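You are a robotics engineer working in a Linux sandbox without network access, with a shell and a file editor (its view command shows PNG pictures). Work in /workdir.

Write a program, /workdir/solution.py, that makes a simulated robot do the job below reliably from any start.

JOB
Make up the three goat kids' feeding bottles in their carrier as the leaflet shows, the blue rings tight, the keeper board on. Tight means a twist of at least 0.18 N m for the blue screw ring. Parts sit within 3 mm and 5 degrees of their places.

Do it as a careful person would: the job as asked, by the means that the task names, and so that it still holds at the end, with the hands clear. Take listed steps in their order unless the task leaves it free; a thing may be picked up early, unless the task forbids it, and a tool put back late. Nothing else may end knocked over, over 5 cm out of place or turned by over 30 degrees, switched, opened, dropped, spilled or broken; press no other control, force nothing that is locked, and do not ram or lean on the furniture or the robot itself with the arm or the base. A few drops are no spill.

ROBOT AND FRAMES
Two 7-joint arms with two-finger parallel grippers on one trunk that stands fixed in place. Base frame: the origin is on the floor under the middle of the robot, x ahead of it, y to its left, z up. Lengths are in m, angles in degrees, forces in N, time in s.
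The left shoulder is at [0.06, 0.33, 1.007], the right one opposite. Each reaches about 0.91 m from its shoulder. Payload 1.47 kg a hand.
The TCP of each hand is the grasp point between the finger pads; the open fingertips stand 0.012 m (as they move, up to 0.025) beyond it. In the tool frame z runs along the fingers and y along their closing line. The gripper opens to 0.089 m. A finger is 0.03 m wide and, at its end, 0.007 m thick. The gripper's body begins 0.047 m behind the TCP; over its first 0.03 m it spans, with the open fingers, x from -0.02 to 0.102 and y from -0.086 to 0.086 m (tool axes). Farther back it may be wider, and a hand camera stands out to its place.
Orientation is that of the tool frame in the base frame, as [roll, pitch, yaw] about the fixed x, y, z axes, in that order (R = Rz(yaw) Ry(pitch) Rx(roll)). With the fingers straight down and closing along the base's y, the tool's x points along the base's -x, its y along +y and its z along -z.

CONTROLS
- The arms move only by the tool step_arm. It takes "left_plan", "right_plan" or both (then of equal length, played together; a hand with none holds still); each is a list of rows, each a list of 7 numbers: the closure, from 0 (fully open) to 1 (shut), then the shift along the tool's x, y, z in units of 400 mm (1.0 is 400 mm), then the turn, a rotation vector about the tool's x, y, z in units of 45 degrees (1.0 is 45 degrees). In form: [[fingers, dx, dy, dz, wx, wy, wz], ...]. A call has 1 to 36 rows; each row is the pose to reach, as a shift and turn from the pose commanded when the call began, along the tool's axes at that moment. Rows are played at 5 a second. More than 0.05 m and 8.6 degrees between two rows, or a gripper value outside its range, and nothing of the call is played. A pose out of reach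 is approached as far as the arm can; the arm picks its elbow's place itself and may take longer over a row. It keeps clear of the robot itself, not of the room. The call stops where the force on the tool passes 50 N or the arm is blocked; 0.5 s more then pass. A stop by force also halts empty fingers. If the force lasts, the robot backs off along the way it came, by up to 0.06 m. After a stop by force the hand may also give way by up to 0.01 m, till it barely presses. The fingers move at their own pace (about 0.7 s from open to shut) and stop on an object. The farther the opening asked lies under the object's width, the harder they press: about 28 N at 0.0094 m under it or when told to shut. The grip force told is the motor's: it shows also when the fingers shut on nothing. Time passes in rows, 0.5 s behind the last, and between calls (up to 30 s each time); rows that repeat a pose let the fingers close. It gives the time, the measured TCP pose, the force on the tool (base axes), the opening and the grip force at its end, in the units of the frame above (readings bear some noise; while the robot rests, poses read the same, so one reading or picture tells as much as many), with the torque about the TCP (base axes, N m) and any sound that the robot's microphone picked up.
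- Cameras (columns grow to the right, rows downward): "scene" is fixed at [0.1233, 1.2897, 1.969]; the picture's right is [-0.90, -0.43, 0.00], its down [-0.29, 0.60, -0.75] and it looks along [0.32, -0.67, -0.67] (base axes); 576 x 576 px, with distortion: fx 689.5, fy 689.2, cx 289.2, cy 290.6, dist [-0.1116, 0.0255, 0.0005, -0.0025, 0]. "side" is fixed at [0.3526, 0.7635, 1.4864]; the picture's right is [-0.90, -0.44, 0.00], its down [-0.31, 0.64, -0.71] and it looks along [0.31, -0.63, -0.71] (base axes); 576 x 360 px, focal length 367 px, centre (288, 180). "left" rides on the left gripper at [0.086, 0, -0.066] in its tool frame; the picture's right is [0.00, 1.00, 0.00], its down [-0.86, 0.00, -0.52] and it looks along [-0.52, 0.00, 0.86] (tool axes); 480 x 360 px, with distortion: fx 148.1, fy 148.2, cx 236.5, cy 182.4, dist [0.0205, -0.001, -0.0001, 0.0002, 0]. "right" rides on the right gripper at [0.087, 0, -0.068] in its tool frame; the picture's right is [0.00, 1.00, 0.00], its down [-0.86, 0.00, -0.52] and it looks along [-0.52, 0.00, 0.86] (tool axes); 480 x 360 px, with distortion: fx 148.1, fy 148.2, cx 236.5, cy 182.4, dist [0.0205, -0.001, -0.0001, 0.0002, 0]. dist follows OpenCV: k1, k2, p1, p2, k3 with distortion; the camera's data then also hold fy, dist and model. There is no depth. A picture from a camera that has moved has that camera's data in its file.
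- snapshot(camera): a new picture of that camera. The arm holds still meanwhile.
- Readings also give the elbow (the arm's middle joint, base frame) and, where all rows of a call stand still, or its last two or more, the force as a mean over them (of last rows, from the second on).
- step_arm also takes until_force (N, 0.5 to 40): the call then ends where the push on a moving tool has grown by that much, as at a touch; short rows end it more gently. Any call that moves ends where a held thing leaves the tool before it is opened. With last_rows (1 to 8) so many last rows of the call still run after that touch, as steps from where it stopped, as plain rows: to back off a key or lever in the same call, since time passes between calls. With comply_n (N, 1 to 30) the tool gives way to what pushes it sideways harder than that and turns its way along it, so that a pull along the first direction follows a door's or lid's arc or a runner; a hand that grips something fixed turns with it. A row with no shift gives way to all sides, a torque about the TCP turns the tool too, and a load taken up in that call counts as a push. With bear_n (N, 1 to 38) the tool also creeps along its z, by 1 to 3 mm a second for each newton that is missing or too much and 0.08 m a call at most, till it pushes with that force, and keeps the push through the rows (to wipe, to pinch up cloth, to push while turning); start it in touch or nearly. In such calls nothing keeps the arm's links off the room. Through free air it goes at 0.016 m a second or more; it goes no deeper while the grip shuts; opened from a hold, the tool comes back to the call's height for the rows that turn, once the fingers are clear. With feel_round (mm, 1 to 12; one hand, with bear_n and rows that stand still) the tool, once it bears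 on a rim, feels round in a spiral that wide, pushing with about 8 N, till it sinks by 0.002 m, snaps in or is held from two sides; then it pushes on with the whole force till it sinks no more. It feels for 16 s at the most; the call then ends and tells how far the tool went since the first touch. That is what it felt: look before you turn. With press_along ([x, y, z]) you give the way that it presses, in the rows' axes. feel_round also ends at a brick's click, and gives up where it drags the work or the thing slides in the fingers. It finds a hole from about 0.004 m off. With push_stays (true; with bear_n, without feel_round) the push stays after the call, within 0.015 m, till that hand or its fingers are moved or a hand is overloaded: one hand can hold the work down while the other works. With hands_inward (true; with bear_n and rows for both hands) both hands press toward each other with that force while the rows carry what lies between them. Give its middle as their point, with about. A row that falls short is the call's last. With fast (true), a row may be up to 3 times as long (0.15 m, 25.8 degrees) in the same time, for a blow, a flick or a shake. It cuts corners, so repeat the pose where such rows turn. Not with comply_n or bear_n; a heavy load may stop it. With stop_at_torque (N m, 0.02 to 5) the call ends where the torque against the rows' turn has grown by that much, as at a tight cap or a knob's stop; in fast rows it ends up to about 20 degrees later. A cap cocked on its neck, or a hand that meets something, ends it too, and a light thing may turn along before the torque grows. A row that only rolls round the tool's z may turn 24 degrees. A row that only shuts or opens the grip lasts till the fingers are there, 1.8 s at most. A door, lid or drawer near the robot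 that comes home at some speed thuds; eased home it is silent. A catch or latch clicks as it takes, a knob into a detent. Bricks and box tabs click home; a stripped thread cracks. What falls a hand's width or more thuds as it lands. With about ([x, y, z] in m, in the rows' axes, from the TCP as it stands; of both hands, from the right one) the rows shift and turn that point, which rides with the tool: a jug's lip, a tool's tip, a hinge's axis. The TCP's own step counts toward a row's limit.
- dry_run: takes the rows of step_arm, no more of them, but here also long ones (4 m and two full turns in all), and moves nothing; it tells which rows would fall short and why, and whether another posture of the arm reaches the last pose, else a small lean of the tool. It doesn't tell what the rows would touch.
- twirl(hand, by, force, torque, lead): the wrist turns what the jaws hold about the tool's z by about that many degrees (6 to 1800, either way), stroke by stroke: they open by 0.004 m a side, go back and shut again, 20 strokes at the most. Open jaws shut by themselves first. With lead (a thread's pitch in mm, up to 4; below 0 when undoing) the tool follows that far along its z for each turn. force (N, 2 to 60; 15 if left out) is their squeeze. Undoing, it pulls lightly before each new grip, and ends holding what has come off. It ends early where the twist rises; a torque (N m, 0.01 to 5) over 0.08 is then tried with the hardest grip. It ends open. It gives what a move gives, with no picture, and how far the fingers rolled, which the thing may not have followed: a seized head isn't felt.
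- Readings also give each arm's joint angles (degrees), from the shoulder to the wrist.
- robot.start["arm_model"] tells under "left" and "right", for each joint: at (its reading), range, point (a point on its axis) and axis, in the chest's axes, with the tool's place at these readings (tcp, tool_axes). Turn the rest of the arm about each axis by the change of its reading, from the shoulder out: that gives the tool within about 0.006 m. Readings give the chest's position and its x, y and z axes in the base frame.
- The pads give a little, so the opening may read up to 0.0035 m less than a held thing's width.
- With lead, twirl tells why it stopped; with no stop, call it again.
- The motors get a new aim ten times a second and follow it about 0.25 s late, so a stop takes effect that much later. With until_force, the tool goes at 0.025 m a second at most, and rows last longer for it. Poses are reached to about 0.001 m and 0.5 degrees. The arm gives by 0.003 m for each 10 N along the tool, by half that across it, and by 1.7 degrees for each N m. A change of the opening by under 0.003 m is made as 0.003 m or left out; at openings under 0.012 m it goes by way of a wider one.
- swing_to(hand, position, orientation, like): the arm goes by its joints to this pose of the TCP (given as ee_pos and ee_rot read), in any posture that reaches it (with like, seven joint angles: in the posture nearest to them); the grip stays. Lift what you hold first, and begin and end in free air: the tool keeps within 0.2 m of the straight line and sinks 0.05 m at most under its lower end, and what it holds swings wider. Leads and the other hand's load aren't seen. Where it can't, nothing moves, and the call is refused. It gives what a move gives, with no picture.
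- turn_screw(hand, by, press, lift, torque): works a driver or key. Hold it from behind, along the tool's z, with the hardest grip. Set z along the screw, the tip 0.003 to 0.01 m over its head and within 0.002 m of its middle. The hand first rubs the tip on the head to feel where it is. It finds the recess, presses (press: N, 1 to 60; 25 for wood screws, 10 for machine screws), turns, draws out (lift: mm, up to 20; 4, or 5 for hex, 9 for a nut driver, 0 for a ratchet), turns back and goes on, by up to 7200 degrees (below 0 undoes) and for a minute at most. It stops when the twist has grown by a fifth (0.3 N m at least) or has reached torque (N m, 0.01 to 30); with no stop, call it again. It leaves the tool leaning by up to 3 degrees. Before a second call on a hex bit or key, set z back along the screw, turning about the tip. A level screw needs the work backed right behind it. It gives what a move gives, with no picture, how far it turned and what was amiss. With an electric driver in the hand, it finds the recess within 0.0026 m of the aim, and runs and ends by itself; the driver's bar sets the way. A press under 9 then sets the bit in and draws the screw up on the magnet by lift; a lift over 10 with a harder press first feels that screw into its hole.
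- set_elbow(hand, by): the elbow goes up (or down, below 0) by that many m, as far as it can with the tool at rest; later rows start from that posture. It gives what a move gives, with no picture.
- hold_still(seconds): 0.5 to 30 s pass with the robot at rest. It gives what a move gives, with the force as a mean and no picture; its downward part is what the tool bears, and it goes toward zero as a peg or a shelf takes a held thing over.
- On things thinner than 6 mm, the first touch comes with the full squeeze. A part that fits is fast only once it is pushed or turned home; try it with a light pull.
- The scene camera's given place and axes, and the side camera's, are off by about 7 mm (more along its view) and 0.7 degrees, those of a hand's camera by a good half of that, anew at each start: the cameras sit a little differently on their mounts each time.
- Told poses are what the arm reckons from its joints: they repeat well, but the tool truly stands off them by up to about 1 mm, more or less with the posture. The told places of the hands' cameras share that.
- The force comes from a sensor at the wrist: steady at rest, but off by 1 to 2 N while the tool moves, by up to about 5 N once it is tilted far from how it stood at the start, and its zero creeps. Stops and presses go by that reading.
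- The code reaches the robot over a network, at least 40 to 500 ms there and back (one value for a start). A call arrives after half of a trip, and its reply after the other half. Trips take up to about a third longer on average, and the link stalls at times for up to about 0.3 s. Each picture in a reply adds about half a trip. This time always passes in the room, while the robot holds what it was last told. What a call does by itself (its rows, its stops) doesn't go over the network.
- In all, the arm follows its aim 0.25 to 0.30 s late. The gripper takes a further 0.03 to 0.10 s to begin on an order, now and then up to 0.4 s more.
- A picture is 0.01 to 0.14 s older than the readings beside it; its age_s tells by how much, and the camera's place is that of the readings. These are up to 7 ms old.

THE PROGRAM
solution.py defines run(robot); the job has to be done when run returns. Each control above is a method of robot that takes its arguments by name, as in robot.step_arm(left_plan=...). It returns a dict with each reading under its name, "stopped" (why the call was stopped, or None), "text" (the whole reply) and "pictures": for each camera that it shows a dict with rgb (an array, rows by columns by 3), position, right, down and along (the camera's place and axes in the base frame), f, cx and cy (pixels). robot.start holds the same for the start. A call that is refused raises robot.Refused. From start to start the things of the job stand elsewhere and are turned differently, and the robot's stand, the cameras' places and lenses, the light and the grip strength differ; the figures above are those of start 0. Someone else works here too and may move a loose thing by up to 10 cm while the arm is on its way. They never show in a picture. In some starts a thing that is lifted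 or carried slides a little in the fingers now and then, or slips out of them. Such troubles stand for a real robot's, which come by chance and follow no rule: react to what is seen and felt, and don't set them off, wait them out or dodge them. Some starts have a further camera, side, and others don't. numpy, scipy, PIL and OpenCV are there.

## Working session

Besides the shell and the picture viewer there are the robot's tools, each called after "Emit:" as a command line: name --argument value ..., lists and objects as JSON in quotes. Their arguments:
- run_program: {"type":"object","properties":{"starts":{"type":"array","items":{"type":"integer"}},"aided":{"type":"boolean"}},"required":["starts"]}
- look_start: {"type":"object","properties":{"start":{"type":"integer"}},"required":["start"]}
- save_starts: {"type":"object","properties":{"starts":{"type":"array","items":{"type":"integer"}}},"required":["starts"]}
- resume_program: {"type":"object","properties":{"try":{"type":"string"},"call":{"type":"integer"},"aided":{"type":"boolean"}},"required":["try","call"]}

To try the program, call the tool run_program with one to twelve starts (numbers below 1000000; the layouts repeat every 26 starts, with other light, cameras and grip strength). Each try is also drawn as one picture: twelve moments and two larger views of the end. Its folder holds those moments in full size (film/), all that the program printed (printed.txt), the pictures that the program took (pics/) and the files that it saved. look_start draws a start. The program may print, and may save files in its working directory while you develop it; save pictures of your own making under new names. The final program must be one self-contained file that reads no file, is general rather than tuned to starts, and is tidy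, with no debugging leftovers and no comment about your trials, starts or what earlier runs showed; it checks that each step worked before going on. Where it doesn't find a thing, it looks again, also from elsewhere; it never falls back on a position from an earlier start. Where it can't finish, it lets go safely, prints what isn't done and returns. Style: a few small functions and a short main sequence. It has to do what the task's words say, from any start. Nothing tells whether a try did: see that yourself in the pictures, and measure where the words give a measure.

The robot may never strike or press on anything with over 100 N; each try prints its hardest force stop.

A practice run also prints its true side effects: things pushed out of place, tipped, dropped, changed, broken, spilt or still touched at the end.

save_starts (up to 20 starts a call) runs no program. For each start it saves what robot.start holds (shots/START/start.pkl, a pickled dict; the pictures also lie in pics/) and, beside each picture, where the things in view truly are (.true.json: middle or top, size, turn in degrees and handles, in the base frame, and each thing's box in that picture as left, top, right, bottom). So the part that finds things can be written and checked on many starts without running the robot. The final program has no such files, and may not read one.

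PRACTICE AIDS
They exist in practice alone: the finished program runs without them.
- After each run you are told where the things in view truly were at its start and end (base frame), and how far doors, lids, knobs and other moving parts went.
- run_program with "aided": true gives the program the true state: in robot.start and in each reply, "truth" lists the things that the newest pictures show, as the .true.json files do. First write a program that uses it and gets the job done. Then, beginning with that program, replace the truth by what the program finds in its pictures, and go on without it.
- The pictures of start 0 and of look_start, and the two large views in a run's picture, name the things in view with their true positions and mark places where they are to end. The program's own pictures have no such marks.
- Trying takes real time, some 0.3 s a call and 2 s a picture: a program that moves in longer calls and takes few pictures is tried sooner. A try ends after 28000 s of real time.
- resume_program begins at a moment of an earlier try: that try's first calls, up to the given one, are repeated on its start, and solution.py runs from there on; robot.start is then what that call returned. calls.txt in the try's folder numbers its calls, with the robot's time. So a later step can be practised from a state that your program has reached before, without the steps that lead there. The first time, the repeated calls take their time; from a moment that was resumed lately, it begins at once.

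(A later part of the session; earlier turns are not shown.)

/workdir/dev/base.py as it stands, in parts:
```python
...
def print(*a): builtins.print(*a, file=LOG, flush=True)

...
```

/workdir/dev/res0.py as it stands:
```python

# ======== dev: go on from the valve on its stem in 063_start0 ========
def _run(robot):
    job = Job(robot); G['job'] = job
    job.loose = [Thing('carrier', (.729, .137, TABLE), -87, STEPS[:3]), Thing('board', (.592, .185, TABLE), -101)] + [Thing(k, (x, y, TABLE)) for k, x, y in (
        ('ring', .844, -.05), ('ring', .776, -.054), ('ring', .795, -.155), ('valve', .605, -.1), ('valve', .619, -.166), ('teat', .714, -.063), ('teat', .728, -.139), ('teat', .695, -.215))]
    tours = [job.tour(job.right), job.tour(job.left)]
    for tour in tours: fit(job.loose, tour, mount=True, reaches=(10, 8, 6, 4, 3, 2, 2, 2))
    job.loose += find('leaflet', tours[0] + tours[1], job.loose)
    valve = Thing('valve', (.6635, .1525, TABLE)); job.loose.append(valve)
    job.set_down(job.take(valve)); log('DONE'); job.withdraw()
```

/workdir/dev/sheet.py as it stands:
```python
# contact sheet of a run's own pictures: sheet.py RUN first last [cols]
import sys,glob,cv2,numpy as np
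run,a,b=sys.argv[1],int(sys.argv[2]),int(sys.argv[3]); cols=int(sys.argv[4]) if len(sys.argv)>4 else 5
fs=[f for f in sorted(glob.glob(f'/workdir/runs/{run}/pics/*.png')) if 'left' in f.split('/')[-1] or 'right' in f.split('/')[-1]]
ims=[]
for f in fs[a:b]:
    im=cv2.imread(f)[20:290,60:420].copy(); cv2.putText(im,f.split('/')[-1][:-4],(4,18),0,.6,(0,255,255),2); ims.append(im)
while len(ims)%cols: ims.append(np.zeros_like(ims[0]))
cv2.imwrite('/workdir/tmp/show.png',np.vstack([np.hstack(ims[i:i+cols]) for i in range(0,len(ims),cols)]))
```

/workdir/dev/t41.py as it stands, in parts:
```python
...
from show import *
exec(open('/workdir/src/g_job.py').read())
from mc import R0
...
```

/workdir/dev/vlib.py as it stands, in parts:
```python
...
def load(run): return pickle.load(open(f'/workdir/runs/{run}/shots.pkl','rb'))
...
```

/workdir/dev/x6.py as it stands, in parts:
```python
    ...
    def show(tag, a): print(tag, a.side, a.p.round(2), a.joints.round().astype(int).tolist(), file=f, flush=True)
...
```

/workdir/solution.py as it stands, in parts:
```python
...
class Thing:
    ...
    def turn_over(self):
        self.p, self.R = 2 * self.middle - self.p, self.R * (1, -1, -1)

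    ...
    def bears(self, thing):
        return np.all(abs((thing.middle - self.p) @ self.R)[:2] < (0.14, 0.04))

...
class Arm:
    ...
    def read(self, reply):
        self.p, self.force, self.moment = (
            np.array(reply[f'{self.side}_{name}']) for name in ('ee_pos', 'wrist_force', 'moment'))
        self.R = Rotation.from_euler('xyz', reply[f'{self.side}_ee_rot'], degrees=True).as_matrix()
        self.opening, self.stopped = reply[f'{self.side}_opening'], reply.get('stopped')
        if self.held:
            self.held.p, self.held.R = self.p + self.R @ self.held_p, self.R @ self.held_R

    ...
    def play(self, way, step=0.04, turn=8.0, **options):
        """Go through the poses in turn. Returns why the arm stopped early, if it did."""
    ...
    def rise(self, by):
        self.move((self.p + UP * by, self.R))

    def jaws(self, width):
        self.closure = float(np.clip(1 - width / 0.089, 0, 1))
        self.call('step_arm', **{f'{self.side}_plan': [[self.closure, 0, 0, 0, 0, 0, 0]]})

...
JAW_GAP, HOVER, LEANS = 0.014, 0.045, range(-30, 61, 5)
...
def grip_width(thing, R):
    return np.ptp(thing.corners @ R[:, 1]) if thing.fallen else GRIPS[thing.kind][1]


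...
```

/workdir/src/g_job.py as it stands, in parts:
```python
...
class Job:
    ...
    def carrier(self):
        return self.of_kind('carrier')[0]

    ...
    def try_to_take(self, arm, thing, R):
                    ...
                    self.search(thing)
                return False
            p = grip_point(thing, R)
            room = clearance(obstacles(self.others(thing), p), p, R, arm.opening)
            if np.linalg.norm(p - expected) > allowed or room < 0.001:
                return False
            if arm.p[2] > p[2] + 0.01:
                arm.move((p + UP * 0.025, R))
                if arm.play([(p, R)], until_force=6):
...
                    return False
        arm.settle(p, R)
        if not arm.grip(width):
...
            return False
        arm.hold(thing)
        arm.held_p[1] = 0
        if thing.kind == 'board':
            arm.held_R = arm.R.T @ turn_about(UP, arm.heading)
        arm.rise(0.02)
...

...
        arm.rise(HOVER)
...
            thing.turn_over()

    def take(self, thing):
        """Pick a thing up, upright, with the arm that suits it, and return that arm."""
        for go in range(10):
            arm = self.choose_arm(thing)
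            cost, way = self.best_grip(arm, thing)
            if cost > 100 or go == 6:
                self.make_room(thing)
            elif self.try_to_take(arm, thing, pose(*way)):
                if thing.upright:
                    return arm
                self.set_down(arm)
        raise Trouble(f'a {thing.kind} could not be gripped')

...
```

```bash
cd /workdir; python - <<'E'
def sub(f,a,b):
    s=open(f).read(); assert s.count(a)==1,(f,a,s.count(a)); open(f,'w').write(s.replace(a,b))
f='src/g_job.py'
sub(f,'''                if arm.play([(p, R)], until_force=6):
                    arm.rise(HOVER)
                    return False
''','''                if arm.play([(p, R)], until_force=6):
                    self.back_off(arm, thing)
                    return False
''')
sub(f,'''            if thing.kind == 'valve' and thing.upright and arm.opening > 0.025 and not self.carrier.bears(thing):
                thing.turn_over()  # A valve that stands on its stem has nearly the same outline.
            arm.jaws(max(width + JAW_GAP, arm.opening + 0.007))
            arm.rise(HOVER)
            return False
''','''            self.back_off(arm, thing)
            return False
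''')
sub(f,'''    def take(self, thing):''','''    def back_off(self, arm, thing):
        """Give up a grip that felt wrong. A valve that looks upright but feels wide stands on its stem."""
        wide = arm.opening > 0.025
        arm.jaws(max(grip_width(thing, arm.R) + JAW_GAP, arm.opening + 0.007))
        arm.rise(HOVER)
        if wide and thing.kind == 'valve' and thing.upright and not self.carrier.bears(thing):
            thing.turn_over()

    def take(self, thing):''')
E
dev/mk h; cat dev/res0.py >> solution.py
```

```text
1252 solution.py
```

Emit:
resume_program --try "063_start0" --call 97 --aided true

```text
start 0: the program ran to its end; ended at 369 s after 94 calls; force stops 0; side effects: none; picture: runs/069_start0/film.png
truly, at the start (base frame, m): wooden bottle carrier middle [0.729, 0.137, 0.807], turned -87.0 degrees; square feeding bottle middle [0.555, 0.38, 0.799], turned -103.0 degrees; yellow flow valve middle [0.568, -0.014, 0.751], turned -116.0 degrees; red rubber teat middle [0.714, -0.063, 0.764], turned -65.0 degrees; square feeding bottle middle [0.565, 0.515, 0.799], turned -71.0 degrees; yellow flow valve middle [0.605, -0.1, 0.751], turned -87.0 degrees; red rubber teat middle [0.728, -0.139, 0.764], turned -98.0 degrees; square feeding bottle middle [0.718, 0.391, 0.799], turned -105.0 degrees; yellow flow valve middle [0.619, -0.166, 0.751], turned -71.0 degrees; red rubber teat middle [0.695, -0.215, 0.764], turned -81.0 degrees; dark keeper board middle [0.592, 0.185, 0.746], turned -101.0 degrees; blue screw ring middle [0.844, -0.05, 0.751], turned 24.0 degrees; blue screw ring middle [0.776, -0.054, 0.751], turned -4.0 degrees; blue screw ring middle [0.795, -0.155, 0.751], turned -22.0 degrees
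truly, at the end (base frame, m): wooden bottle carrier middle [0.729, 0.137, 0.807], turned -87.0 degrees; square feeding bottle middle [0.729, 0.137, 0.814], turned -87.0 degrees; yellow flow valve middle [0.781, 0.479, 0.751], turned -11.0 degrees; red rubber teat middle [0.714, -0.063, 0.764], turned -65.0 degrees; square feeding bottle middle [0.733, 0.053, 0.814], turned -87.0 degrees; yellow flow valve middle [0.605, -0.1, 0.751], turned -87.0 degrees; red rubber teat middle [0.728, -0.139, 0.764], turned -98.0 degrees; square feeding bottle middle [0.725, 0.221, 0.814], turned -87.0 degrees; yellow flow valve middle [0.619, -0.166, 0.751], turned -71.0 degrees; red rubber teat middle [0.695, -0.215, 0.764], turned -81.0 degrees; dark keeper board middle [0.592, 0.185, 0.746], turned -101.0 degrees; blue screw ring middle [0.844, -0.05, 0.751], turned 24.0 degrees; blue screw ring middle [0.776, -0.054, 0.751], turned -4.0 degrees; blue screw ring middle [0.795, -0.155, 0.751], turned -22.0 degrees
```

```bash
cd /workdir; sed -E 's/ q\[[^]]*\]//' runs/069_start0/log.txt | cut -c1-150 | head -60; dev/mk; grep -h "take.*False valve" runs/033_*/log.txt runs/056_*/log.txt | cut -c1-90
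```

```text
 263.9 take #11 right False valve [0.665 0.155 0.763] h9 l40 open 0.0348
 283.6 take #13 left True valve [0.669 0.155 0.782] h4 l55 open 0.0343
 288.6    SLIP? #14 valve e[-1.7 0.2 0.3] tilt95/89 s-1.00/-1 open 0.0343
 298.0   lower valve short 16.6 lat [-0.2 0.1] f [ 0.6 -0.5  0.6] stop True call 55 
 333.3   SEARCHED valve e[0.4 -0.2 0.4] tilt0/0 s-1.00/-1
 333.3 set_down left [0.5  0.42 1.  ]
 352.5 take #25 left True valve [0.632 0.429 0.76 ] h10 l15 open 0.0141
 362.6   lower valve short 0.3 lat [1.4 -0.6] f [-0.3 -0.3  0.1] stop True call 90 
 364.8 set_down left [0.779 0.479 0.825]
 364.8 DONE
 368.9 END cpu 17
1155 solution.py
 198.4 take #26 left False valve [ 0.589 -0.092  0.74 ] h-36 l15 open 0.0275 q[2,38,38,102
 237.0 take #26 left False valve [ 0.686 -0.069  0.74 ] h-12 l15 open 0.0279 q[8,41,23,69,
```

```bash
cd /workdir; dev/mk; rm -rf tmp/src_070; cp -r src tmp/src_070; grep -c "harness\|dev:" solution.py; python -m pyflakes solution.py 2>&1 | head; awk 'length>120' solution.py | wc -l
```

```text
1155 solution.py
0
python3.13: No module named pyflakes
0
```

Emit:
run_program --starts '[324,325,326,327,328,329,330,331,332,333,334,335]'

```text
start 324: the program ran to its end; ended at 813 s after 501 calls; force stops 0; side effects: none; picture: runs/070_start324/film.png
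truly, at the start (base frame, m): wooden bottle carrier middle [0.735, 0.137, 0.807], turned -81.0 degrees; square feeding bottle middle [0.618, 0.389, 0.799], turned -55.0 degrees; yellow flow valve middle [0.57, -0.011, 0.751], turned -86.0 degrees; red rubber teat middle [0.662, -0.068, 0.764], turned -111.0 degrees; square feeding bottle middle [0.574, 0.495, 0.799], turned -85.0 degrees; yellow flow valve middle [0.562, -0.111, 0.751], turned -89.0 degrees; red rubber teat middle [0.689, -0.133, 0.764], turned -93.0 degrees; square feeding bottle middle [0.715, 0.394, 0.799], turned -100.0 degrees; yellow flow valve middle [0.627, -0.131, 0.751], turned -57.0 degrees; red rubber teat middle [0.676, -0.244, 0.764], turned -87.0 degrees; dark keeper board middle [0.569, 0.175, 0.746], turned -94.0 degrees; blue screw ring middle [0.772, -0.075, 0.751], turned 12.0 degrees; blue screw ring middle [0.891, -0.132, 0.751], turned -32.0 degrees; blue screw ring middle [0.746, -0.218, 0.751], turned 2.0 degrees
truly, at the end (base frame, m): wooden bottle carrier middle [0.734, 0.138, 0.807], turned -81.0 degrees; square feeding bottle middle [0.747, 0.055, 0.814], turned -83.0 degrees; yellow flow valve middle [0.721, 0.22, 0.876], turned -66.0 degrees; red rubber teat middle [0.747, 0.054, 0.899], turned -105.0 degrees; square feeding bottle middle [0.734, 0.138, 0.814], turned -83.0 degrees; yellow flow valve middle [0.734, 0.138, 0.876], turned -63.0 degrees; red rubber teat middle [0.734, 0.137, 0.899], turned -74.0 degrees; square feeding bottle middle [0.721, 0.22, 0.814], turned -83.0 degrees; yellow flow valve middle [0.747, 0.054, 0.876], turned -44.0 degrees; red rubber teat middle [0.722, 0.22, 0.899], turned -58.0 degrees; dark keeper board middle [0.735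, 0.137, 0.862], turned -81.0 degrees; blue screw ring middle [0.747, 0.055, 0.87], turned 1.0 degrees; blue screw ring middle [0.721, 0.22, 0.87], turned -15.0 degrees; blue screw ring middle [0.734, 0.138, 0.87], turned 38.0 degrees

start 325: the program ran to its end; ended at 807 s after 467 calls; force stops 0; side effects: none; picture: runs/070_start325/film.png
truly, at the start (base frame, m): wooden bottle carrier middle [0.7, 0.16, 0.807], turned -89.0 degrees; square feeding bottle middle [0.585, 0.379, 0.799], turned -93.0 degrees; yellow flow valve middle [0.603, -0.048, 0.751], turned -87.0 degrees; red rubber teat middle [0.665, -0.061, 0.764], turned -101.0 degrees; square feeding bottle middle [0.587, 0.49, 0.799], turned -113.0 degrees; yellow flow valve middle [0.548, -0.124, 0.751], turned -78.0 degrees; red rubber teat middle [0.658, -0.123, 0.764], turned -65.0 degrees; square feeding bottle middle [0.685, 0.464, 0.799], turned -60.0 degrees; yellow flow valve middle [0.559, -0.193, 0.751], turned -72.0 degrees; red rubber teat middle [0.685, -0.2, 0.764], turned -113.0 degrees; dark keeper board middle [0.602, 0.147, 0.746], turned -89.0 degrees; blue screw ring middle [0.771, -0.101, 0.751], turned -24.0 degrees; blue screw ring middle [0.845, -0.029, 0.751], turned -9.0 degrees; blue screw ring middle [0.809, -0.235, 0.751], turned -12.0 degrees
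truly, at the end (base frame, m): wooden bottle carrier middle [0.7, 0.16, 0.807], turned -89.0 degrees; square feeding bottle middle [0.7, 0.16, 0.814], turned -92.0 degrees; yellow flow valve middle [0.701, 0.075, 0.876], turned -78.0 degrees; red rubber teat middle [0.7, 0.159, 0.899], turned -87.0 degrees; square feeding bottle middle [0.699, 0.244, 0.814], turned -92.0 degrees; yellow flow valve middle [0.699, 0.244, 0.876], turned -45.0 degrees; red rubber teat middle [0.701, 0.075, 0.899], turned -54.0 degrees; square feeding bottle middle [0.701, 0.076, 0.814], turned -92.0 degrees; red rubber teat middle [0.698, 0.244, 0.899], turned -84.0 degrees; dark keeper board middle [0.7, 0.159, 0.862], turned -89.0 degrees; blue screw ring middle [0.701, 0.076, 0.87], turned -44.0 degrees; blue screw ring middle [0.7, 0.16, 0.87], turned 15.0 degrees; blue screw ring middle [0.699, 0.244, 0.87], turned 4.0 degrees

start 326: the program ran to its end; ended at 791 s after 472 calls; force stops 0; side effects: none; picture: runs/070_start326/film.png
truly, at the start (base frame, m): wooden bottle carrier middle [0.729, 0.185, 0.807], turned -89.0 degrees; square feeding bottle middle [0.621, 0.385, 0.799], turned -92.0 degrees; yellow flow valve middle [0.629, -0.077, 0.751], turned -105.0 degrees; red rubber teat middle [0.702, -0.017, 0.764], turned -73.0 degrees; square feeding bottle middle [0.568, 0.512, 0.799], turned -64.0 degrees; yellow flow valve middle [0.572, -0.017, 0.751], turned -108.0 degrees; red rubber teat middle [0.665, -0.141, 0.764], turned -81.0 degrees; square feeding bottle middle [0.833, 0.313, 0.799], turned -88.0 degrees; yellow flow valve middle [0.616, -0.248, 0.751], turned -115.0 degrees; red rubber teat middle [0.731, -0.23, 0.764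], turned -122.0 degrees; dark keeper board middle [0.606, 0.168, 0.746], turned -101.0 degrees; blue screw ring middle [0.873, -0.044, 0.751], turned 22.0 degrees; blue screw ring middle [0.78, -0.03, 0.751], turned -17.0 degrees; blue screw ring middle [0.742, -0.147, 0.751], turned -21.0 degrees
truly, at the end (base frame, m): wooden bottle carrier middle [0.729, 0.185, 0.807], turned -89.0 degrees; square feeding bottle middle [0.729, 0.185, 0.814], turned -91.0 degrees; yellow flow valve middle [0.73, 0.102, 0.876], turned -89.0 degrees; red rubber teat middle [0.73, 0.102, 0.899], turned -83.0 degrees; square feeding bottle middle [0.731, 0.101, 0.814], turned -91.0 degrees; yellow flow valve middle [0.729, 0.185, 0.876], turned -86.0 degrees; red rubber teat middle [0.729, 0.185, 0.899], turned -56.0 degrees; square feeding bottle middle [0.727, 0.269, 0.814], turned -91.0 degrees; yellow flow valve middle [0.727, 0.269, 0.876], turned -61.0 degrees; red rubber teat middle [0.726, 0.27, 0.899], turned -74.0 degrees; dark keeper board middle [0.729, 0.185, 0.862], turned -89.0 degrees; blue screw ring middle [0.727, 0.269, 0.87], turned 19.0 degrees; blue screw ring middle [0.729, 0.185, 0.87], turned -35.0 degrees; blue screw ring middle [0.731, 0.101, 0.87], turned -43.0 degrees

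start 327: the program ran to its end; ended at 1000 s after 519 calls; force stops 0; side effects: none; picture: runs/070_start327/film.png
truly, at the start (base frame, m): wooden bottle carrier middle [0.723, 0.135, 0.807], turned -69.0 degrees; square feeding bottle middle [0.573, 0.406, 0.799], turned -80.0 degrees; yellow flow valve middle [0.596, -0.067, 0.751], turned -70.0 degrees; red rubber teat middle [0.59, 0.004, 0.764], turned -73.0 degrees; square feeding bottle middle [0.652, 0.506, 0.799], turned -98.0 degrees; yellow flow valve middle [0.676, -0.071, 0.751], turned -82.0 degrees; red rubber teat middle [0.692, -0.137, 0.764], turned -109.0 degrees; square feeding bottle middle [0.793, 0.393, 0.799], turned -101.0 degrees; yellow flow valve middle [0.618, -0.13, 0.751], turned -63.0 degrees; red rubber teat middle [0.683, -0.21, 0.764], turned -99.0 degrees; dark keeper board middle [0.557, 0.202, 0.746], turned -87.0 degrees; blue screw ring middle [0.76, -0.073, 0.751], turned -24.0 degrees; blue screw ring middle [0.834, -0.176, 0.751], turned 5.0 degrees; blue screw ring middle [0.767, -0.252, 0.751], turned -5.0 degrees
truly, at the end (base frame, m): wooden bottle carrier middle [0.723, 0.135, 0.807], turned -69.0 degrees; square feeding bottle middle [0.753, 0.056, 0.814], turned -71.0 degrees; yellow flow valve middle [0.753, 0.057, 0.876], turned -59.0 degrees; red rubber teat middle [0.753, 0.057, 0.899], turned -72.0 degrees; square feeding bottle middle [0.692, 0.213, 0.814], turned -71.0 degrees; yellow flow valve middle [0.723, 0.135, 0.876], turned -61.0 degrees; red rubber teat middle [0.722, 0.135, 0.899], turned -86.0 degrees; square feeding bottle middle [0.723, 0.135, 0.814], turned -71.0 degrees; yellow flow valve middle [0.692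, 0.213, 0.876], turned -36.0 degrees; red rubber teat middle [0.692, 0.212, 0.899], turned -78.0 degrees; dark keeper board middle [0.723, 0.134, 0.862], turned -69.0 degrees; blue screw ring middle [0.753, 0.056, 0.87], turned -59.0 degrees; blue screw ring middle [0.692, 0.213, 0.87], turned 32.0 degrees; blue screw ring middle [0.723, 0.135, 0.87], turned 34.0 degrees

start 328: the program ran to its end; ended at 1136 s after 632 calls; force stops 0; side effects: none; picture: runs/070_start328/film.png
truly, at the start (base frame, m): wooden bottle carrier middle [0.689, 0.142, 0.807], turned -88.0 degrees; square feeding bottle middle [0.597, 0.407, 0.799], turned -78.0 degrees; yellow flow valve middle [0.56, -0.063, 0.751], turned -114.0 degrees; red rubber teat middle [0.666, -0.069, 0.764], turned -71.0 degrees; square feeding bottle middle [0.6, 0.493, 0.799], turned -89.0 degrees; yellow flow valve middle [0.548, -0.133, 0.751], turned -96.0 degrees; red rubber teat middle [0.695, -0.141, 0.764], turned -105.0 degrees; square feeding bottle middle [0.68, 0.397, 0.799], turned -111.0 degrees; yellow flow valve middle [0.63, -0.254, 0.751], turned -106.0 degrees; red rubber teat middle [0.704, -0.214, 0.764], turned -90.0 degrees; dark keeper board middle [0.583, 0.124, 0.746], turned -86.0 degrees; blue screw ring middle [0.79, 0.01, 0.751], turned -7.0 degrees; blue screw ring middle [0.753, -0.061, 0.751], turned -17.0 degrees; blue screw ring middle [0.783, -0.227, 0.751], turned -5.0 degrees
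truly, at the end (base frame, m): wooden bottle carrier middle [0.689, 0.142, 0.807], turned -88.0 degrees; square feeding bottle middle [0.691, 0.058, 0.814], turned -91.0 degrees; yellow flow valve middle [0.689, 0.142, 0.876], turned -99.0 degrees; red rubber teat middle [0.691, 0.058, 0.899], turned -65.0 degrees; square feeding bottle middle [0.689, 0.142, 0.814], turned -91.0 degrees; yellow flow valve middle [0.691, 0.058, 0.876], turned -80.0 degrees; red rubber teat middle [0.689, 0.141, 0.899], turned -83.0 degrees; square feeding bottle middle [0.686, 0.226, 0.814], turned -91.0 degrees; yellow flow valve middle [0.687, 0.226, 0.876], turned -69.0 degrees; red rubber teat middle [0.687, 0.226, 0.899], turned -57.0 degrees; dark keeper board middle [0.689, 0.142, 0.862], turned -88.0 degrees; blue screw ring middle [0.691, 0.058, 0.87], turned -7.0 degrees; blue screw ring middle [0.689, 0.142, 0.87], turned -16.0 degrees; blue screw ring middle [0.686, 0.226, 0.87], turned 8.0 degrees

start 329: the program ran to its end; ended at 923 s after 526 calls; force stops 0; side effects: none; picture: runs/070_start329/film.png
truly, at the start (base frame, m): wooden bottle carrier middle [0.735, 0.159, 0.807], turned -83.0 degrees; square feeding bottle middle [0.563, 0.41, 0.799], turned -79.0 degrees; yellow flow valve middle [0.665, -0.111, 0.751], turned -92.0 degrees; red rubber teat middle [0.665, -0.026, 0.764], turned -68.0 degrees; square feeding bottle middle [0.732, 0.538, 0.799], turned -101.0 degrees; yellow flow valve middle [0.576, -0.133, 0.751], turned -107.0 degrees; red rubber teat middle [0.732, -0.16, 0.764], turned -107.0 degrees; square feeding bottle middle [0.724, 0.411, 0.799], turned -81.0 degrees; yellow flow valve middle [0.591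, -0.248, 0.751], turned -80.0 degrees; red rubber teat middle [0.693, -0.23, 0.764], turned -100.0 degrees; dark keeper board middle [0.563, 0.14, 0.746], turned -96.0 degrees; blue screw ring middle [0.751, -0.061, 0.751], turned -12.0 degrees; blue screw ring middle [0.84, -0.125, 0.751], turned 37.0 degrees; blue screw ring middle [0.826, -0.215, 0.751], turned 5.0 degrees
truly, at the end (base frame, m): wooden bottle carrier middle [0.735, 0.159, 0.807], turned -83.0 degrees; square feeding bottle middle [0.746, 0.076, 0.814], turned -85.0 degrees; yellow flow valve middle [0.746, 0.076, 0.876], turned -86.0 degrees; red rubber teat middle [0.745, 0.076, 0.899], turned -66.0 degrees; square feeding bottle middle [0.725, 0.242, 0.814], turned -85.0 degrees; yellow flow valve middle [0.735, 0.159, 0.876], turned -79.0 degrees; red rubber teat middle [0.735, 0.159, 0.899], turned -89.0 degrees; square feeding bottle middle [0.735, 0.159, 0.814], turned -86.0 degrees; red rubber teat middle [0.725, 0.242, 0.899], turned -78.0 degrees; dark keeper board middle [0.736, 0.159, 0.862], turned -83.0 degrees; blue screw ring middle [0.746, 0.076, 0.87], turned -58.0 degrees; blue screw ring middle [0.735, 0.159, 0.87], turned 69.0 degrees; blue screw ring middle [0.725, 0.242, 0.87], turned -21.0 degrees

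start 330: the program ran to its end; ended at 1024 s after 564 calls; force stops 0; side effects: none; picture: runs/070_start330/film.png
truly, at the start (base frame, m): wooden bottle carrier middle [0.718, 0.147, 0.807], turned -103.0 degrees; square feeding bottle middle [0.562, 0.378, 0.799], turned -98.0 degrees; yellow flow valve middle [0.568, -0.041, 0.751], turned -77.0 degrees; red rubber teat middle [0.648, -0.066, 0.764], turned -111.0 degrees; square feeding bottle middle [0.641, 0.533, 0.799], turned -71.0 degrees; yellow flow valve middle [0.58, -0.131, 0.751], turned -93.0 degrees; red rubber teat middle [0.678, -0.133, 0.764], turned -97.0 degrees; square feeding bottle middle [0.713, 0.391, 0.799], turned -75.0 degrees; yellow flow valve middle [0.641, -0.262, 0.751], turned -86.0 degrees; red rubber teat middle [0.725, -0.25, 0.764], turned -89.0 degrees; dark keeper board middle [0.571, 0.168, 0.746], turned -80.0 degrees; blue screw ring middle [0.761, -0.082, 0.751], turned -5.0 degrees; blue screw ring middle [0.84, -0.138, 0.751], turned 8.0 degrees; blue screw ring middle [0.855, -0.214, 0.751], turned -2.0 degrees
truly, at the end (base frame, m): wooden bottle carrier middle [0.718, 0.147, 0.807], turned -103.0 degrees; square feeding bottle middle [0.699, 0.065, 0.814], turned -105.0 degrees; yellow flow valve middle [0.699, 0.065, 0.876], turned -68.0 degrees; red rubber teat middle [0.699, 0.065, 0.899], turned -99.0 degrees; square feeding bottle middle [0.718, 0.147, 0.814], turned -105.0 degrees; yellow flow valve middle [0.737, 0.23, 0.876], turned -51.0 degrees; red rubber teat middle [0.719, 0.147, 0.899], turned -85.0 degrees; square feeding bottle middle [0.737, 0.229, 0.814], turned -105.0 degrees; yellow flow valve middle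 [0.719, 0.147, 0.876], turned -57.0 degrees; red rubber teat middle [0.737, 0.23, 0.899], turned -53.0 degrees; dark keeper board middle [0.718, 0.146, 0.862], turned -103.0 degrees; blue screw ring middle [0.699, 0.065, 0.87], turned -27.0 degrees; blue screw ring middle [0.718, 0.147, 0.87], turned 40.0 degrees; blue screw ring middle [0.737, 0.229, 0.87], turned 80.0 degrees

start 331: the program ran to its end; ended at 891 s after 515 calls; force stops 0; side effects: none; picture: runs/070_start331/film.png
truly, at the start (base frame, m): wooden bottle carrier middle [0.705, 0.191, 0.807], turned -90.0 degrees; square feeding bottle middle [0.55, 0.399, 0.799], turned -87.0 degrees; yellow flow valve middle [0.651, -0.078, 0.751], turned -72.0 degrees; red rubber teat middle [0.611, -0.009, 0.764], turned -62.0 degrees; square feeding bottle middle [0.66, 0.529, 0.799], turned -110.0 degrees; yellow flow valve middle [0.654, -0.171, 0.751], turned -67.0 degrees; red rubber teat middle [0.724, -0.098, 0.764], turned -94.0 degrees; square feeding bottle middle [0.72, 0.386, 0.799], turned -91.0 degrees; yellow flow valve middle [0.59, -0.207, 0.751], turned -59.0 degrees; red rubber teat middle [0.768, -0.242, 0.764], turned -70.0 degrees; dark keeper board middle [0.596, 0.186, 0.746], turned -84.0 degrees; blue screw ring middle [0.767, 0.001, 0.751], turned 9.0 degrees; blue screw ring middle [0.901, -0.115, 0.751], turned 17.0 degrees; blue screw ring middle [0.83, -0.066, 0.751], turned 0.0 degrees
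truly, at the end (base frame, m): wooden bottle carrier middle [0.705, 0.191, 0.807], turned -90.0 degrees; square feeding bottle middle [0.705, 0.191, 0.814], turned -93.0 degrees; yellow flow valve middle [0.704, 0.107, 0.876], turned -51.0 degrees; red rubber teat middle [0.704, 0.107, 0.899], turned -47.0 degrees; square feeding bottle middle [0.705, 0.107, 0.814], turned -93.0 degrees; yellow flow valve middle [0.706, 0.275, 0.876], turned -32.0 degrees; red rubber teat middle [0.705, 0.191, 0.899], turned -76.0 degrees; square feeding bottle middle [0.706, 0.275, 0.814], turned -93.0 degrees; yellow flow valve middle [0.705, 0.191, 0.876], turned -28.0 degrees; red rubber teat middle [0.705, 0.275, 0.899], turned -33.0 degrees; dark keeper board middle [0.705, 0.191, 0.862], turned -91.0 degrees; blue screw ring middle [0.705, 0.191, 0.87], turned -2.0 degrees; blue screw ring middle [0.706, 0.275, 0.87], turned 18.0 degrees; blue screw ring middle [0.705, 0.107, 0.87], turned -17.0 degrees

start 332: the program ran to its end; ended at 776 s after 463 calls; force stops 0; side effects: none; picture: runs/070_start332/film.png
truly, at the start (base frame, m): wooden bottle carrier middle [0.675, 0.158, 0.807], turned -89.0 degrees; square feeding bottle middle [0.606, 0.36, 0.799], turned -74.0 degrees; yellow flow valve middle [0.565, -0.064, 0.751], turned -78.0 degrees; red rubber teat middle [0.673, -0.069, 0.764], turned -100.0 degrees; square feeding bottle middle [0.573, 0.497, 0.799], turned -101.0 degrees; yellow flow valve middle [0.547, -0.136, 0.751], turned -108.0 degrees; red rubber teat middle [0.728, -0.165, 0.764], turned -86.0 degrees; square feeding bottle middle [0.715, 0.381, 0.799], turned -54.0 degrees; yellow flow valve middle [0.606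, -0.168, 0.751], turned -90.0 degrees; red rubber teat middle [0.666, -0.15, 0.764], turned -102.0 degrees; dark keeper board middle [0.576, 0.141, 0.746], turned -91.0 degrees; blue screw ring middle [0.804, -0.004, 0.751], turned -9.0 degrees; blue screw ring middle [0.756, -0.07, 0.751], turned -5.0 degrees; blue screw ring middle [0.734, -0.242, 0.751], turned 6.0 degrees
truly, at the end (base frame, m): wooden bottle carrier middle [0.676, 0.158, 0.807], turned -89.0 degrees; square feeding bottle middle [0.676, 0.158, 0.814], turned -91.0 degrees; yellow flow valve middle [0.674, 0.242, 0.876], turned -54.0 degrees; red rubber teat middle [0.678, 0.074, 0.899], turned -97.0 degrees; square feeding bottle middle [0.674, 0.242, 0.814], turned -91.0 degrees; yellow flow valve middle [0.676, 0.158, 0.876], turned -85.0 degrees; red rubber teat middle [0.673, 0.242, 0.899], turned -59.0 degrees; square feeding bottle middle [0.677, 0.074, 0.814], turned -91.0 degrees; yellow flow valve middle [0.678, 0.074, 0.876], turned -76.0 degrees; red rubber teat middle [0.676, 0.158, 0.899], turned -87.0 degrees; dark keeper board middle [0.676, 0.158, 0.862], turned -89.0 degrees; blue screw ring middle [0.676, 0.158, 0.87], turned 8.0 degrees; blue screw ring middle [0.677, 0.074, 0.87], turned -53.0 degrees; blue screw ring middle [0.674, 0.242, 0.87], turned 18.0 degrees

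start 333: the program ran to its end; ended at 538 s after 349 calls; force stops 0; side effects: none; picture: runs/070_start333/film.png
truly, at the start (base frame, m): wooden bottle carrier middle [0.691, 0.148, 0.807], turned -87.0 degrees; square feeding bottle middle [0.561, 0.369, 0.799], turned -98.0 degrees; yellow flow valve middle [0.569, -0.069, 0.751], turned -104.0 degrees; red rubber teat middle [0.681, -0.04, 0.764], turned -105.0 degrees; square feeding bottle middle [0.63, 0.53, 0.799], turned -85.0 degrees; yellow flow valve middle [0.648, -0.11, 0.751], turned -101.0 degrees; red rubber teat middle [0.709, -0.129, 0.764], turned -94.0 degrees; square feeding bottle middle [0.642, 0.436, 0.799], turned -66.0 degrees; yellow flow valve middle [0.577, -0.165, 0.751], turned -96.0 degrees; red rubber teat middle [0.703, -0.234, 0.764], turned -58.0 degrees; dark keeper board middle [0.572, 0.15, 0.746], turned -86.0 degrees; blue screw ring middle [0.81, -0.019, 0.751], turned -15.0 degrees; blue screw ring middle [0.767, -0.103, 0.751], turned 7.0 degrees; blue screw ring middle [0.856, -0.22, 0.751], turned 22.0 degrees
truly, at the end (base frame, m): wooden bottle carrier middle [0.691, 0.148, 0.807], turned -87.0 degrees; square feeding bottle middle [0.69, 0.149, 0.814], turned -87.0 degrees; yellow flow valve middle [0.685, 0.232, 0.876], turned -74.0 degrees; red rubber teat middle [0.691, 0.149, 0.899], turned -158.0 degrees; square feeding bottle middle [0.686, 0.232, 0.814], turned -87.0 degrees; yellow flow valve middle [0.696, 0.064, 0.876], turned -90.0 degrees; red rubber teat middle [0.696, 0.063, 0.899], turned -82.0 degrees; square feeding bottle middle [0.696, 0.064, 0.814], turned -87.0 degrees; yellow flow valve middle [0.691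, 0.149, 0.876], turned -68.0 degrees; red rubber teat middle [0.686, 0.232, 0.899], turned -19.0 degrees; dark keeper board middle [0.572, 0.15, 0.746], turned -86.0 degrees; blue screw ring middle [0.759, 0.049, 0.751], turned -16.0 degrees; blue screw ring middle [0.696, 0.064, 0.87], turned -12.0 degrees; blue screw ring middle [0.856, -0.22, 0.751], turned 22.0 degrees
Stopped: a ring could not be put down. Not fitted: ring, ring, board

start 334: the program ran to its end; ended at 279 s after 120 calls; force stops 0; side effects: none; picture: runs/070_start334/film.png
truly, at the start (base frame, m): wooden bottle carrier middle [0.729, 0.139, 0.807], turned -68.0 degrees; square feeding bottle middle [0.683, 0.345, 0.799], turned -88.0 degrees; yellow flow valve middle [0.586, -0.054, 0.751], turned -106.0 degrees; red rubber teat middle [0.652, -0.073, 0.764], turned -82.0 degrees; square feeding bottle middle [0.596, 0.453, 0.799], turned -63.0 degrees; yellow flow valve middle [0.553, -0.144, 0.751], turned -116.0 degrees; red rubber teat middle [0.666, -0.132, 0.764], turned -75.0 degrees; square feeding bottle middle [0.731, 0.452, 0.799], turned -58.0 degrees; yellow flow valve middle [0.592, -0.239, 0.751], turned -100.0 degrees; red rubber teat middle [0.687, -0.214, 0.764], turned -120.0 degrees; dark keeper board middle [0.589, 0.177, 0.746], turned -89.0 degrees; blue screw ring middle [0.747, -0.083, 0.751], turned -16.0 degrees; blue screw ring middle [0.858, -0.081, 0.751], turned 29.0 degrees; blue screw ring middle [0.781, -0.168, 0.751], turned -26.0 degrees
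truly, at the end (base frame, m): wooden bottle carrier middle [0.729, 0.139, 0.807], turned -68.0 degrees; square feeding bottle middle [0.775, 0.4, 0.799], turned -85.0 degrees; yellow flow valve middle [0.586, -0.054, 0.751], turned -106.0 degrees; red rubber teat middle [0.652, -0.073, 0.764], turned -82.0 degrees; square feeding bottle middle [0.729, 0.139, 0.814], turned -69.0 degrees; yellow flow valve middle [0.553, -0.144, 0.751], turned -116.0 degrees; red rubber teat middle [0.666, -0.132, 0.764], turned -75.0 degrees; square feeding bottle middle [0.76, 0.061, 0.814], turned -68.0 degrees; yellow flow valve middle [0.592, -0.239, 0.751], turned -100.0 degrees; red rubber teat middle [0.687, -0.214, 0.764], turned -120.0 degrees; dark keeper board middle [0.589, 0.177, 0.746], turned -89.0 degrees; blue screw ring middle [0.747, -0.083, 0.751], turned -16.0 degrees; blue screw ring middle [0.858, -0.081, 0.751], turned 29.0 degrees; blue screw ring middle [0.781, -0.168, 0.751], turned -26.0 degrees
Stopped: the left arm fell short. Not fitted: bottle, valve, valve, valve, teat, teat, teat, ring, ring, ring, board

start 335: the program ran to its end; ended at 783 s after 494 calls; force stops 0; side effects: none; picture: runs/070_start335/film.png
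truly, at the start (base frame, m): wooden bottle carrier middle [0.707, 0.144, 0.807], turned -80.0 degrees; square feeding bottle middle [0.559, 0.391, 0.799], turned -101.0 degrees; yellow flow valve middle [0.57, 0.004, 0.751], turned -77.0 degrees; red rubber teat middle [0.685, -0.071, 0.764], turned -97.0 degrees; square feeding bottle middle [0.57, 0.523, 0.799], turned -60.0 degrees; yellow flow valve middle [0.547, -0.113, 0.751], turned -123.0 degrees; red rubber teat middle [0.692, -0.138, 0.764], turned -89.0 degrees; square feeding bottle middle [0.694, 0.409, 0.799], turned -83.0 degrees; yellow flow valve middle [0.618, -0.112, 0.751], turned -67.0 degrees; red rubber teat middle [0.677, -0.251, 0.764], turned -96.0 degrees; dark keeper board middle [0.557, 0.188, 0.746], turned -93.0 degrees; blue screw ring middle [0.769, -0.088, 0.751], turned -4.0 degrees; blue screw ring middle [0.858, -0.164, 0.751], turned -14.0 degrees; blue screw ring middle [0.777, -0.161, 0.751], turned 26.0 degrees
truly, at the end (base frame, m): wooden bottle carrier middle [0.706, 0.144, 0.807], turned -81.0 degrees; square feeding bottle middle [0.693, 0.227, 0.814], turned -83.0 degrees; yellow flow valve middle [0.693, 0.227, 0.876], turned -50.0 degrees; red rubber teat middle [0.72, 0.061, 0.899], turned -92.0 degrees; square feeding bottle middle [0.72, 0.061, 0.814], turned -83.0 degrees; yellow flow valve middle [0.707, 0.144, 0.876], turned -99.0 degrees; red rubber teat middle [0.707, 0.144, 0.899], turned -71.0 degrees; square feeding bottle middle [0.706, 0.144, 0.814], turned -83.0 degrees; yellow flow valve middle [0.72, 0.061, 0.876], turned -54.0 degrees; red rubber teat middle [0.693, 0.226, 0.899], turned -50.0 degrees; dark keeper board middle [0.707,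 0.144, 0.862], turned -81.0 degrees; blue screw ring middle [0.72, 0.061, 0.87], turned -23.0 degrees; blue screw ring middle [0.693, 0.227, 0.87], turned 3.0 degrees; blue screw ring middle [0.706, 0.144, 0.87], turned 60.0 degrees
```

```bash
cd /workdir; for d in runs/070_*; do echo -n "${d#runs/070_start}:$(ls $d/pics/*.png | wc -l) "; done; echo; tail -62 runs/070_start334/calls.txt | awk '{printf "%s %s %s; ", $1,$2,substr($4,1,4)}'; echo; tail -75 runs/070_start333/calls.txt | awk '{printf "%s %s %s; ", $1,$2,substr($4,1,4)}'
python dev/sheet.py 070_start334 18 40 6; python -c "
import cv2
im=cv2.imread('/workdir/tmp/show.png'); cv2.imwrite('/workdir/tmp/s334.png',cv2.resize(im,None,fx=.75,fy=.75,interpolation=cv2.INTER_AREA))"
python dev/sheet.py 070_start333 56 80 6; python -c "
import cv2
im=cv2.imread('/workdir/tmp/show.png'); cv2.imwrite('/workdir/tmp/s333.png',cv2.resize(im,None,fx=.75,fy=.75,interpolation=cv2.INTER_AREA))"
```

```text
324:71 325:69 326:68 327:82 328:89 329:71 330:94 331:75 332:69 333:75 334:36 335:71 
59 129.1 snap; 60 139.0 step; 61 139.2 snap; 62 140.6 step; 63 142.3 step; 64 142.6 snap; 65 144.1 step; 66 145.3 step; 67 146.8 step; 68 148.2 step; 69 149.5 step; 70 152.1 step; 71 152.3 snap; 72 155.3 step; 73 155.5 snap; 74 159.0 step; 75 159.2 snap; 76 162.2 step; 77 162.6 snap; 78 165.4 step; 79 165.6 snap; 80 167.9 step; 81 169.3 swin; 82 172.0 step; 83 172.2 snap; 84 175.3 step; 85 175.5 snap; 86 179.5 step; 87 179.8 snap; 88 182.4 step; 89 182.6 snap; 90 199.8 step; 91 201.8 swin; 92 206.7 step; 93 206.9 snap; 94 208.5 step; 95 210.2 step; 96 210.5 snap; 97 211.9 step; 98 213.0 step; 99 214.1 step; 100 216.0 step; 101 217.1 step; 102 224.0 step; 103 224.3 snap; 104 228.2 step; 105 228.5 snap; 106 230.9 step; 107 232.0 step; 108 237.8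 step; 109 238.9 step; 110 240.2 step; 111 243.0 step; 112 244.2 step; 113 252.2 step; 114 253.3 step; 115 261.3 step; 116 262.3 step; 117 270.2 step; 118 271.1 step; 119 274.0 step; 120 278.5 swin; 
275 445.8 step; 276 446.8 hold; 277 447.8 step; 278 449.0 step; 279 452.9 step; 280 453.9 swin; 281 458.9 step; 282 459.0 snap; 283 460.2 step; 284 461.8 step; 285 461.9 snap; 286 464.2 step; 287 465.2 step; 288 466.2 step; 289 467.7 step; 290 468.7 step; 291 472.6 step; 292 472.7 snap; 293 474.7 step; 294 475.7 step; 295 475.8 snap; 296 477.8 step; 297 478.8 step; 298 478.9 snap; 299 480.9 step; 300 482.4 step; 301 482.4 snap; 302 484.4 step; 303 485.4 step; 304 485.5 snap; 305 487.6 step; 306 488.6 step; 307 488.7 snap; 308 490.6 step; 309 492.2 step; 310 492.2 snap; 311 494.2 step; 312 495.2 step; 313 495.3 snap; 314 497.2 step; 315 498.2 step; 316 498.3 snap; 317 500.4 step; 318 501.9 step; 319 501.9 snap; 320 503.9 step; 321 504.9 step; 322 505.0 snap; 323 507.0 step; 324 508.0 step; 325 508.1 snap; 326 510.0 step; 327 511.5 step; 328 511.6 snap; 329 513.5 step; 330 514.5 step; 331 514.6 snap; 332 516.6 step; 333 517.7 step; 334 517.8 snap; 335 519.7 step; 336 521.2 step; 337 521.3 snap; 338 523.2 step; 339 524.2 step; 340 524.3 snap; 341 526.3 step; 342 527.5 step; 343 527.5 snap; 344 529.5 step; 345 530.7 step; 346 531.9 step; 347 533.1 step; 348 537.3 step; 349 538.2 swin; 
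```

View /workdir/tmp/s334.png

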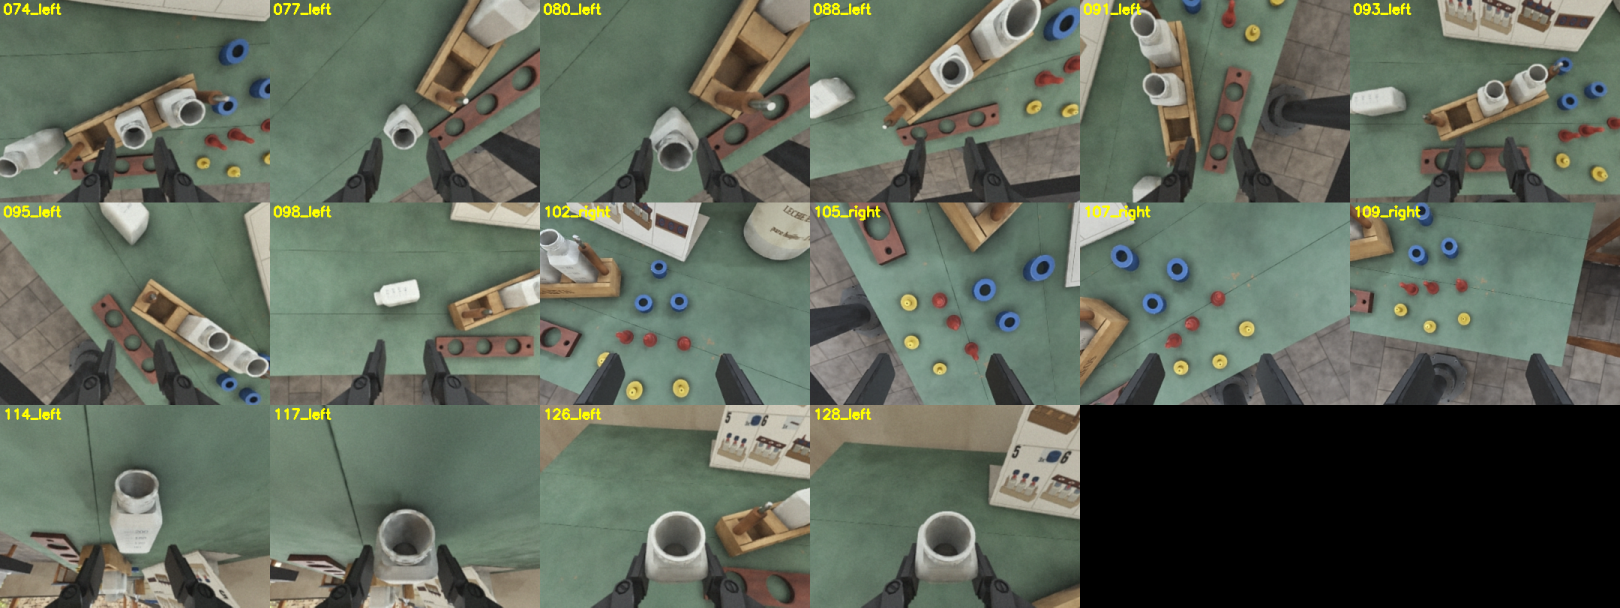

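View /workdir/tmp/s333.png

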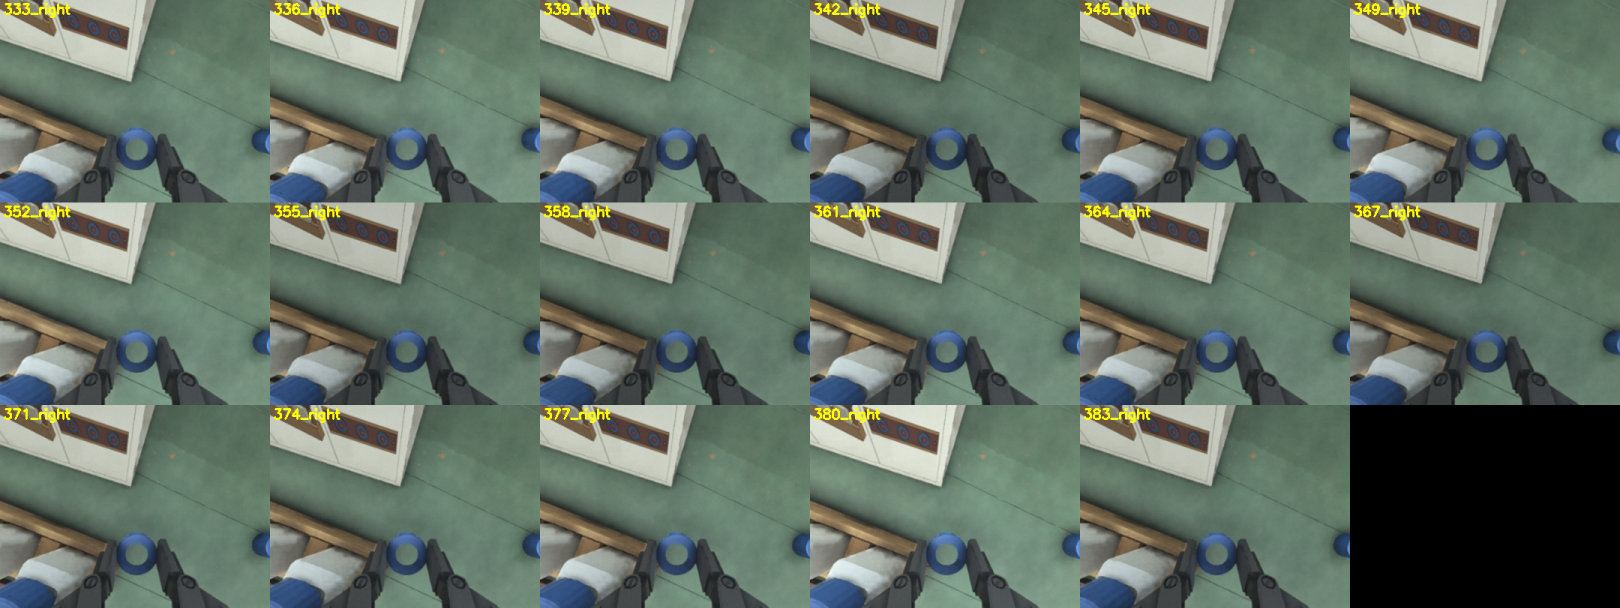

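```bash
cd /workdir; python - <<'E'
import json,glob,numpy as np
np.set_printoptions(suppress=True,precision=3)
for run,k in (('070_start333',50),('070_start334',30)):
  fs=sorted(glob.glob(f'runs/{run}/pics/*.json')); fs=[f for f in fs if ('left' in f or 'right' in f) and 'true' not in f]
  for f in fs[k:k+10]:
    j=json.load(open(f)); r,d,a=(np.array(j[x]) for x in('right','down','along'))
    x=-.857*d-.515*a; z=-.515*d+.857*a; p=np.array(j['position'])-.0865*x+.067*z
    print(f[-14:],p,'h%.0f l%.0f'%(np.degrees(np.arctan2(x[1],x[0])),np.degrees(np.arcsin(x[2]))))
E
python dev/sheet.py 070_start333 51 59 4
```

```text
/239_left.json [ 0.759 -0.099  0.821] h-32 l30
/242_left.json [ 0.761 -0.099  0.779] h-31 l30
/250_left.json [0.664 0.106 0.981] h-53 l30
319_right.json [ 0.803 -0.021  0.822] h23 l30
322_right.json [ 0.803 -0.021  0.778] h23 l30
330_right.json [ 0.754 -0.003  0.848] h25 l30
333_right.json [ 0.754 -0.004  0.848] h26 l30
336_right.json [ 0.754 -0.003  0.847] h25 l29
339_right.json [ 0.753 -0.004  0.847] h26 l30
342_right.json [ 0.754 -0.004  0.847] h26 l29
/114_left.json [0.736 0.45  0.828] h101 l-30
/117_left.json [0.737 0.451 0.784] h101 l-30
/126_left.json [0.584 0.378 0.884] h5 l60
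/128_left.json [0.758 0.397 0.885] h6 l60
```

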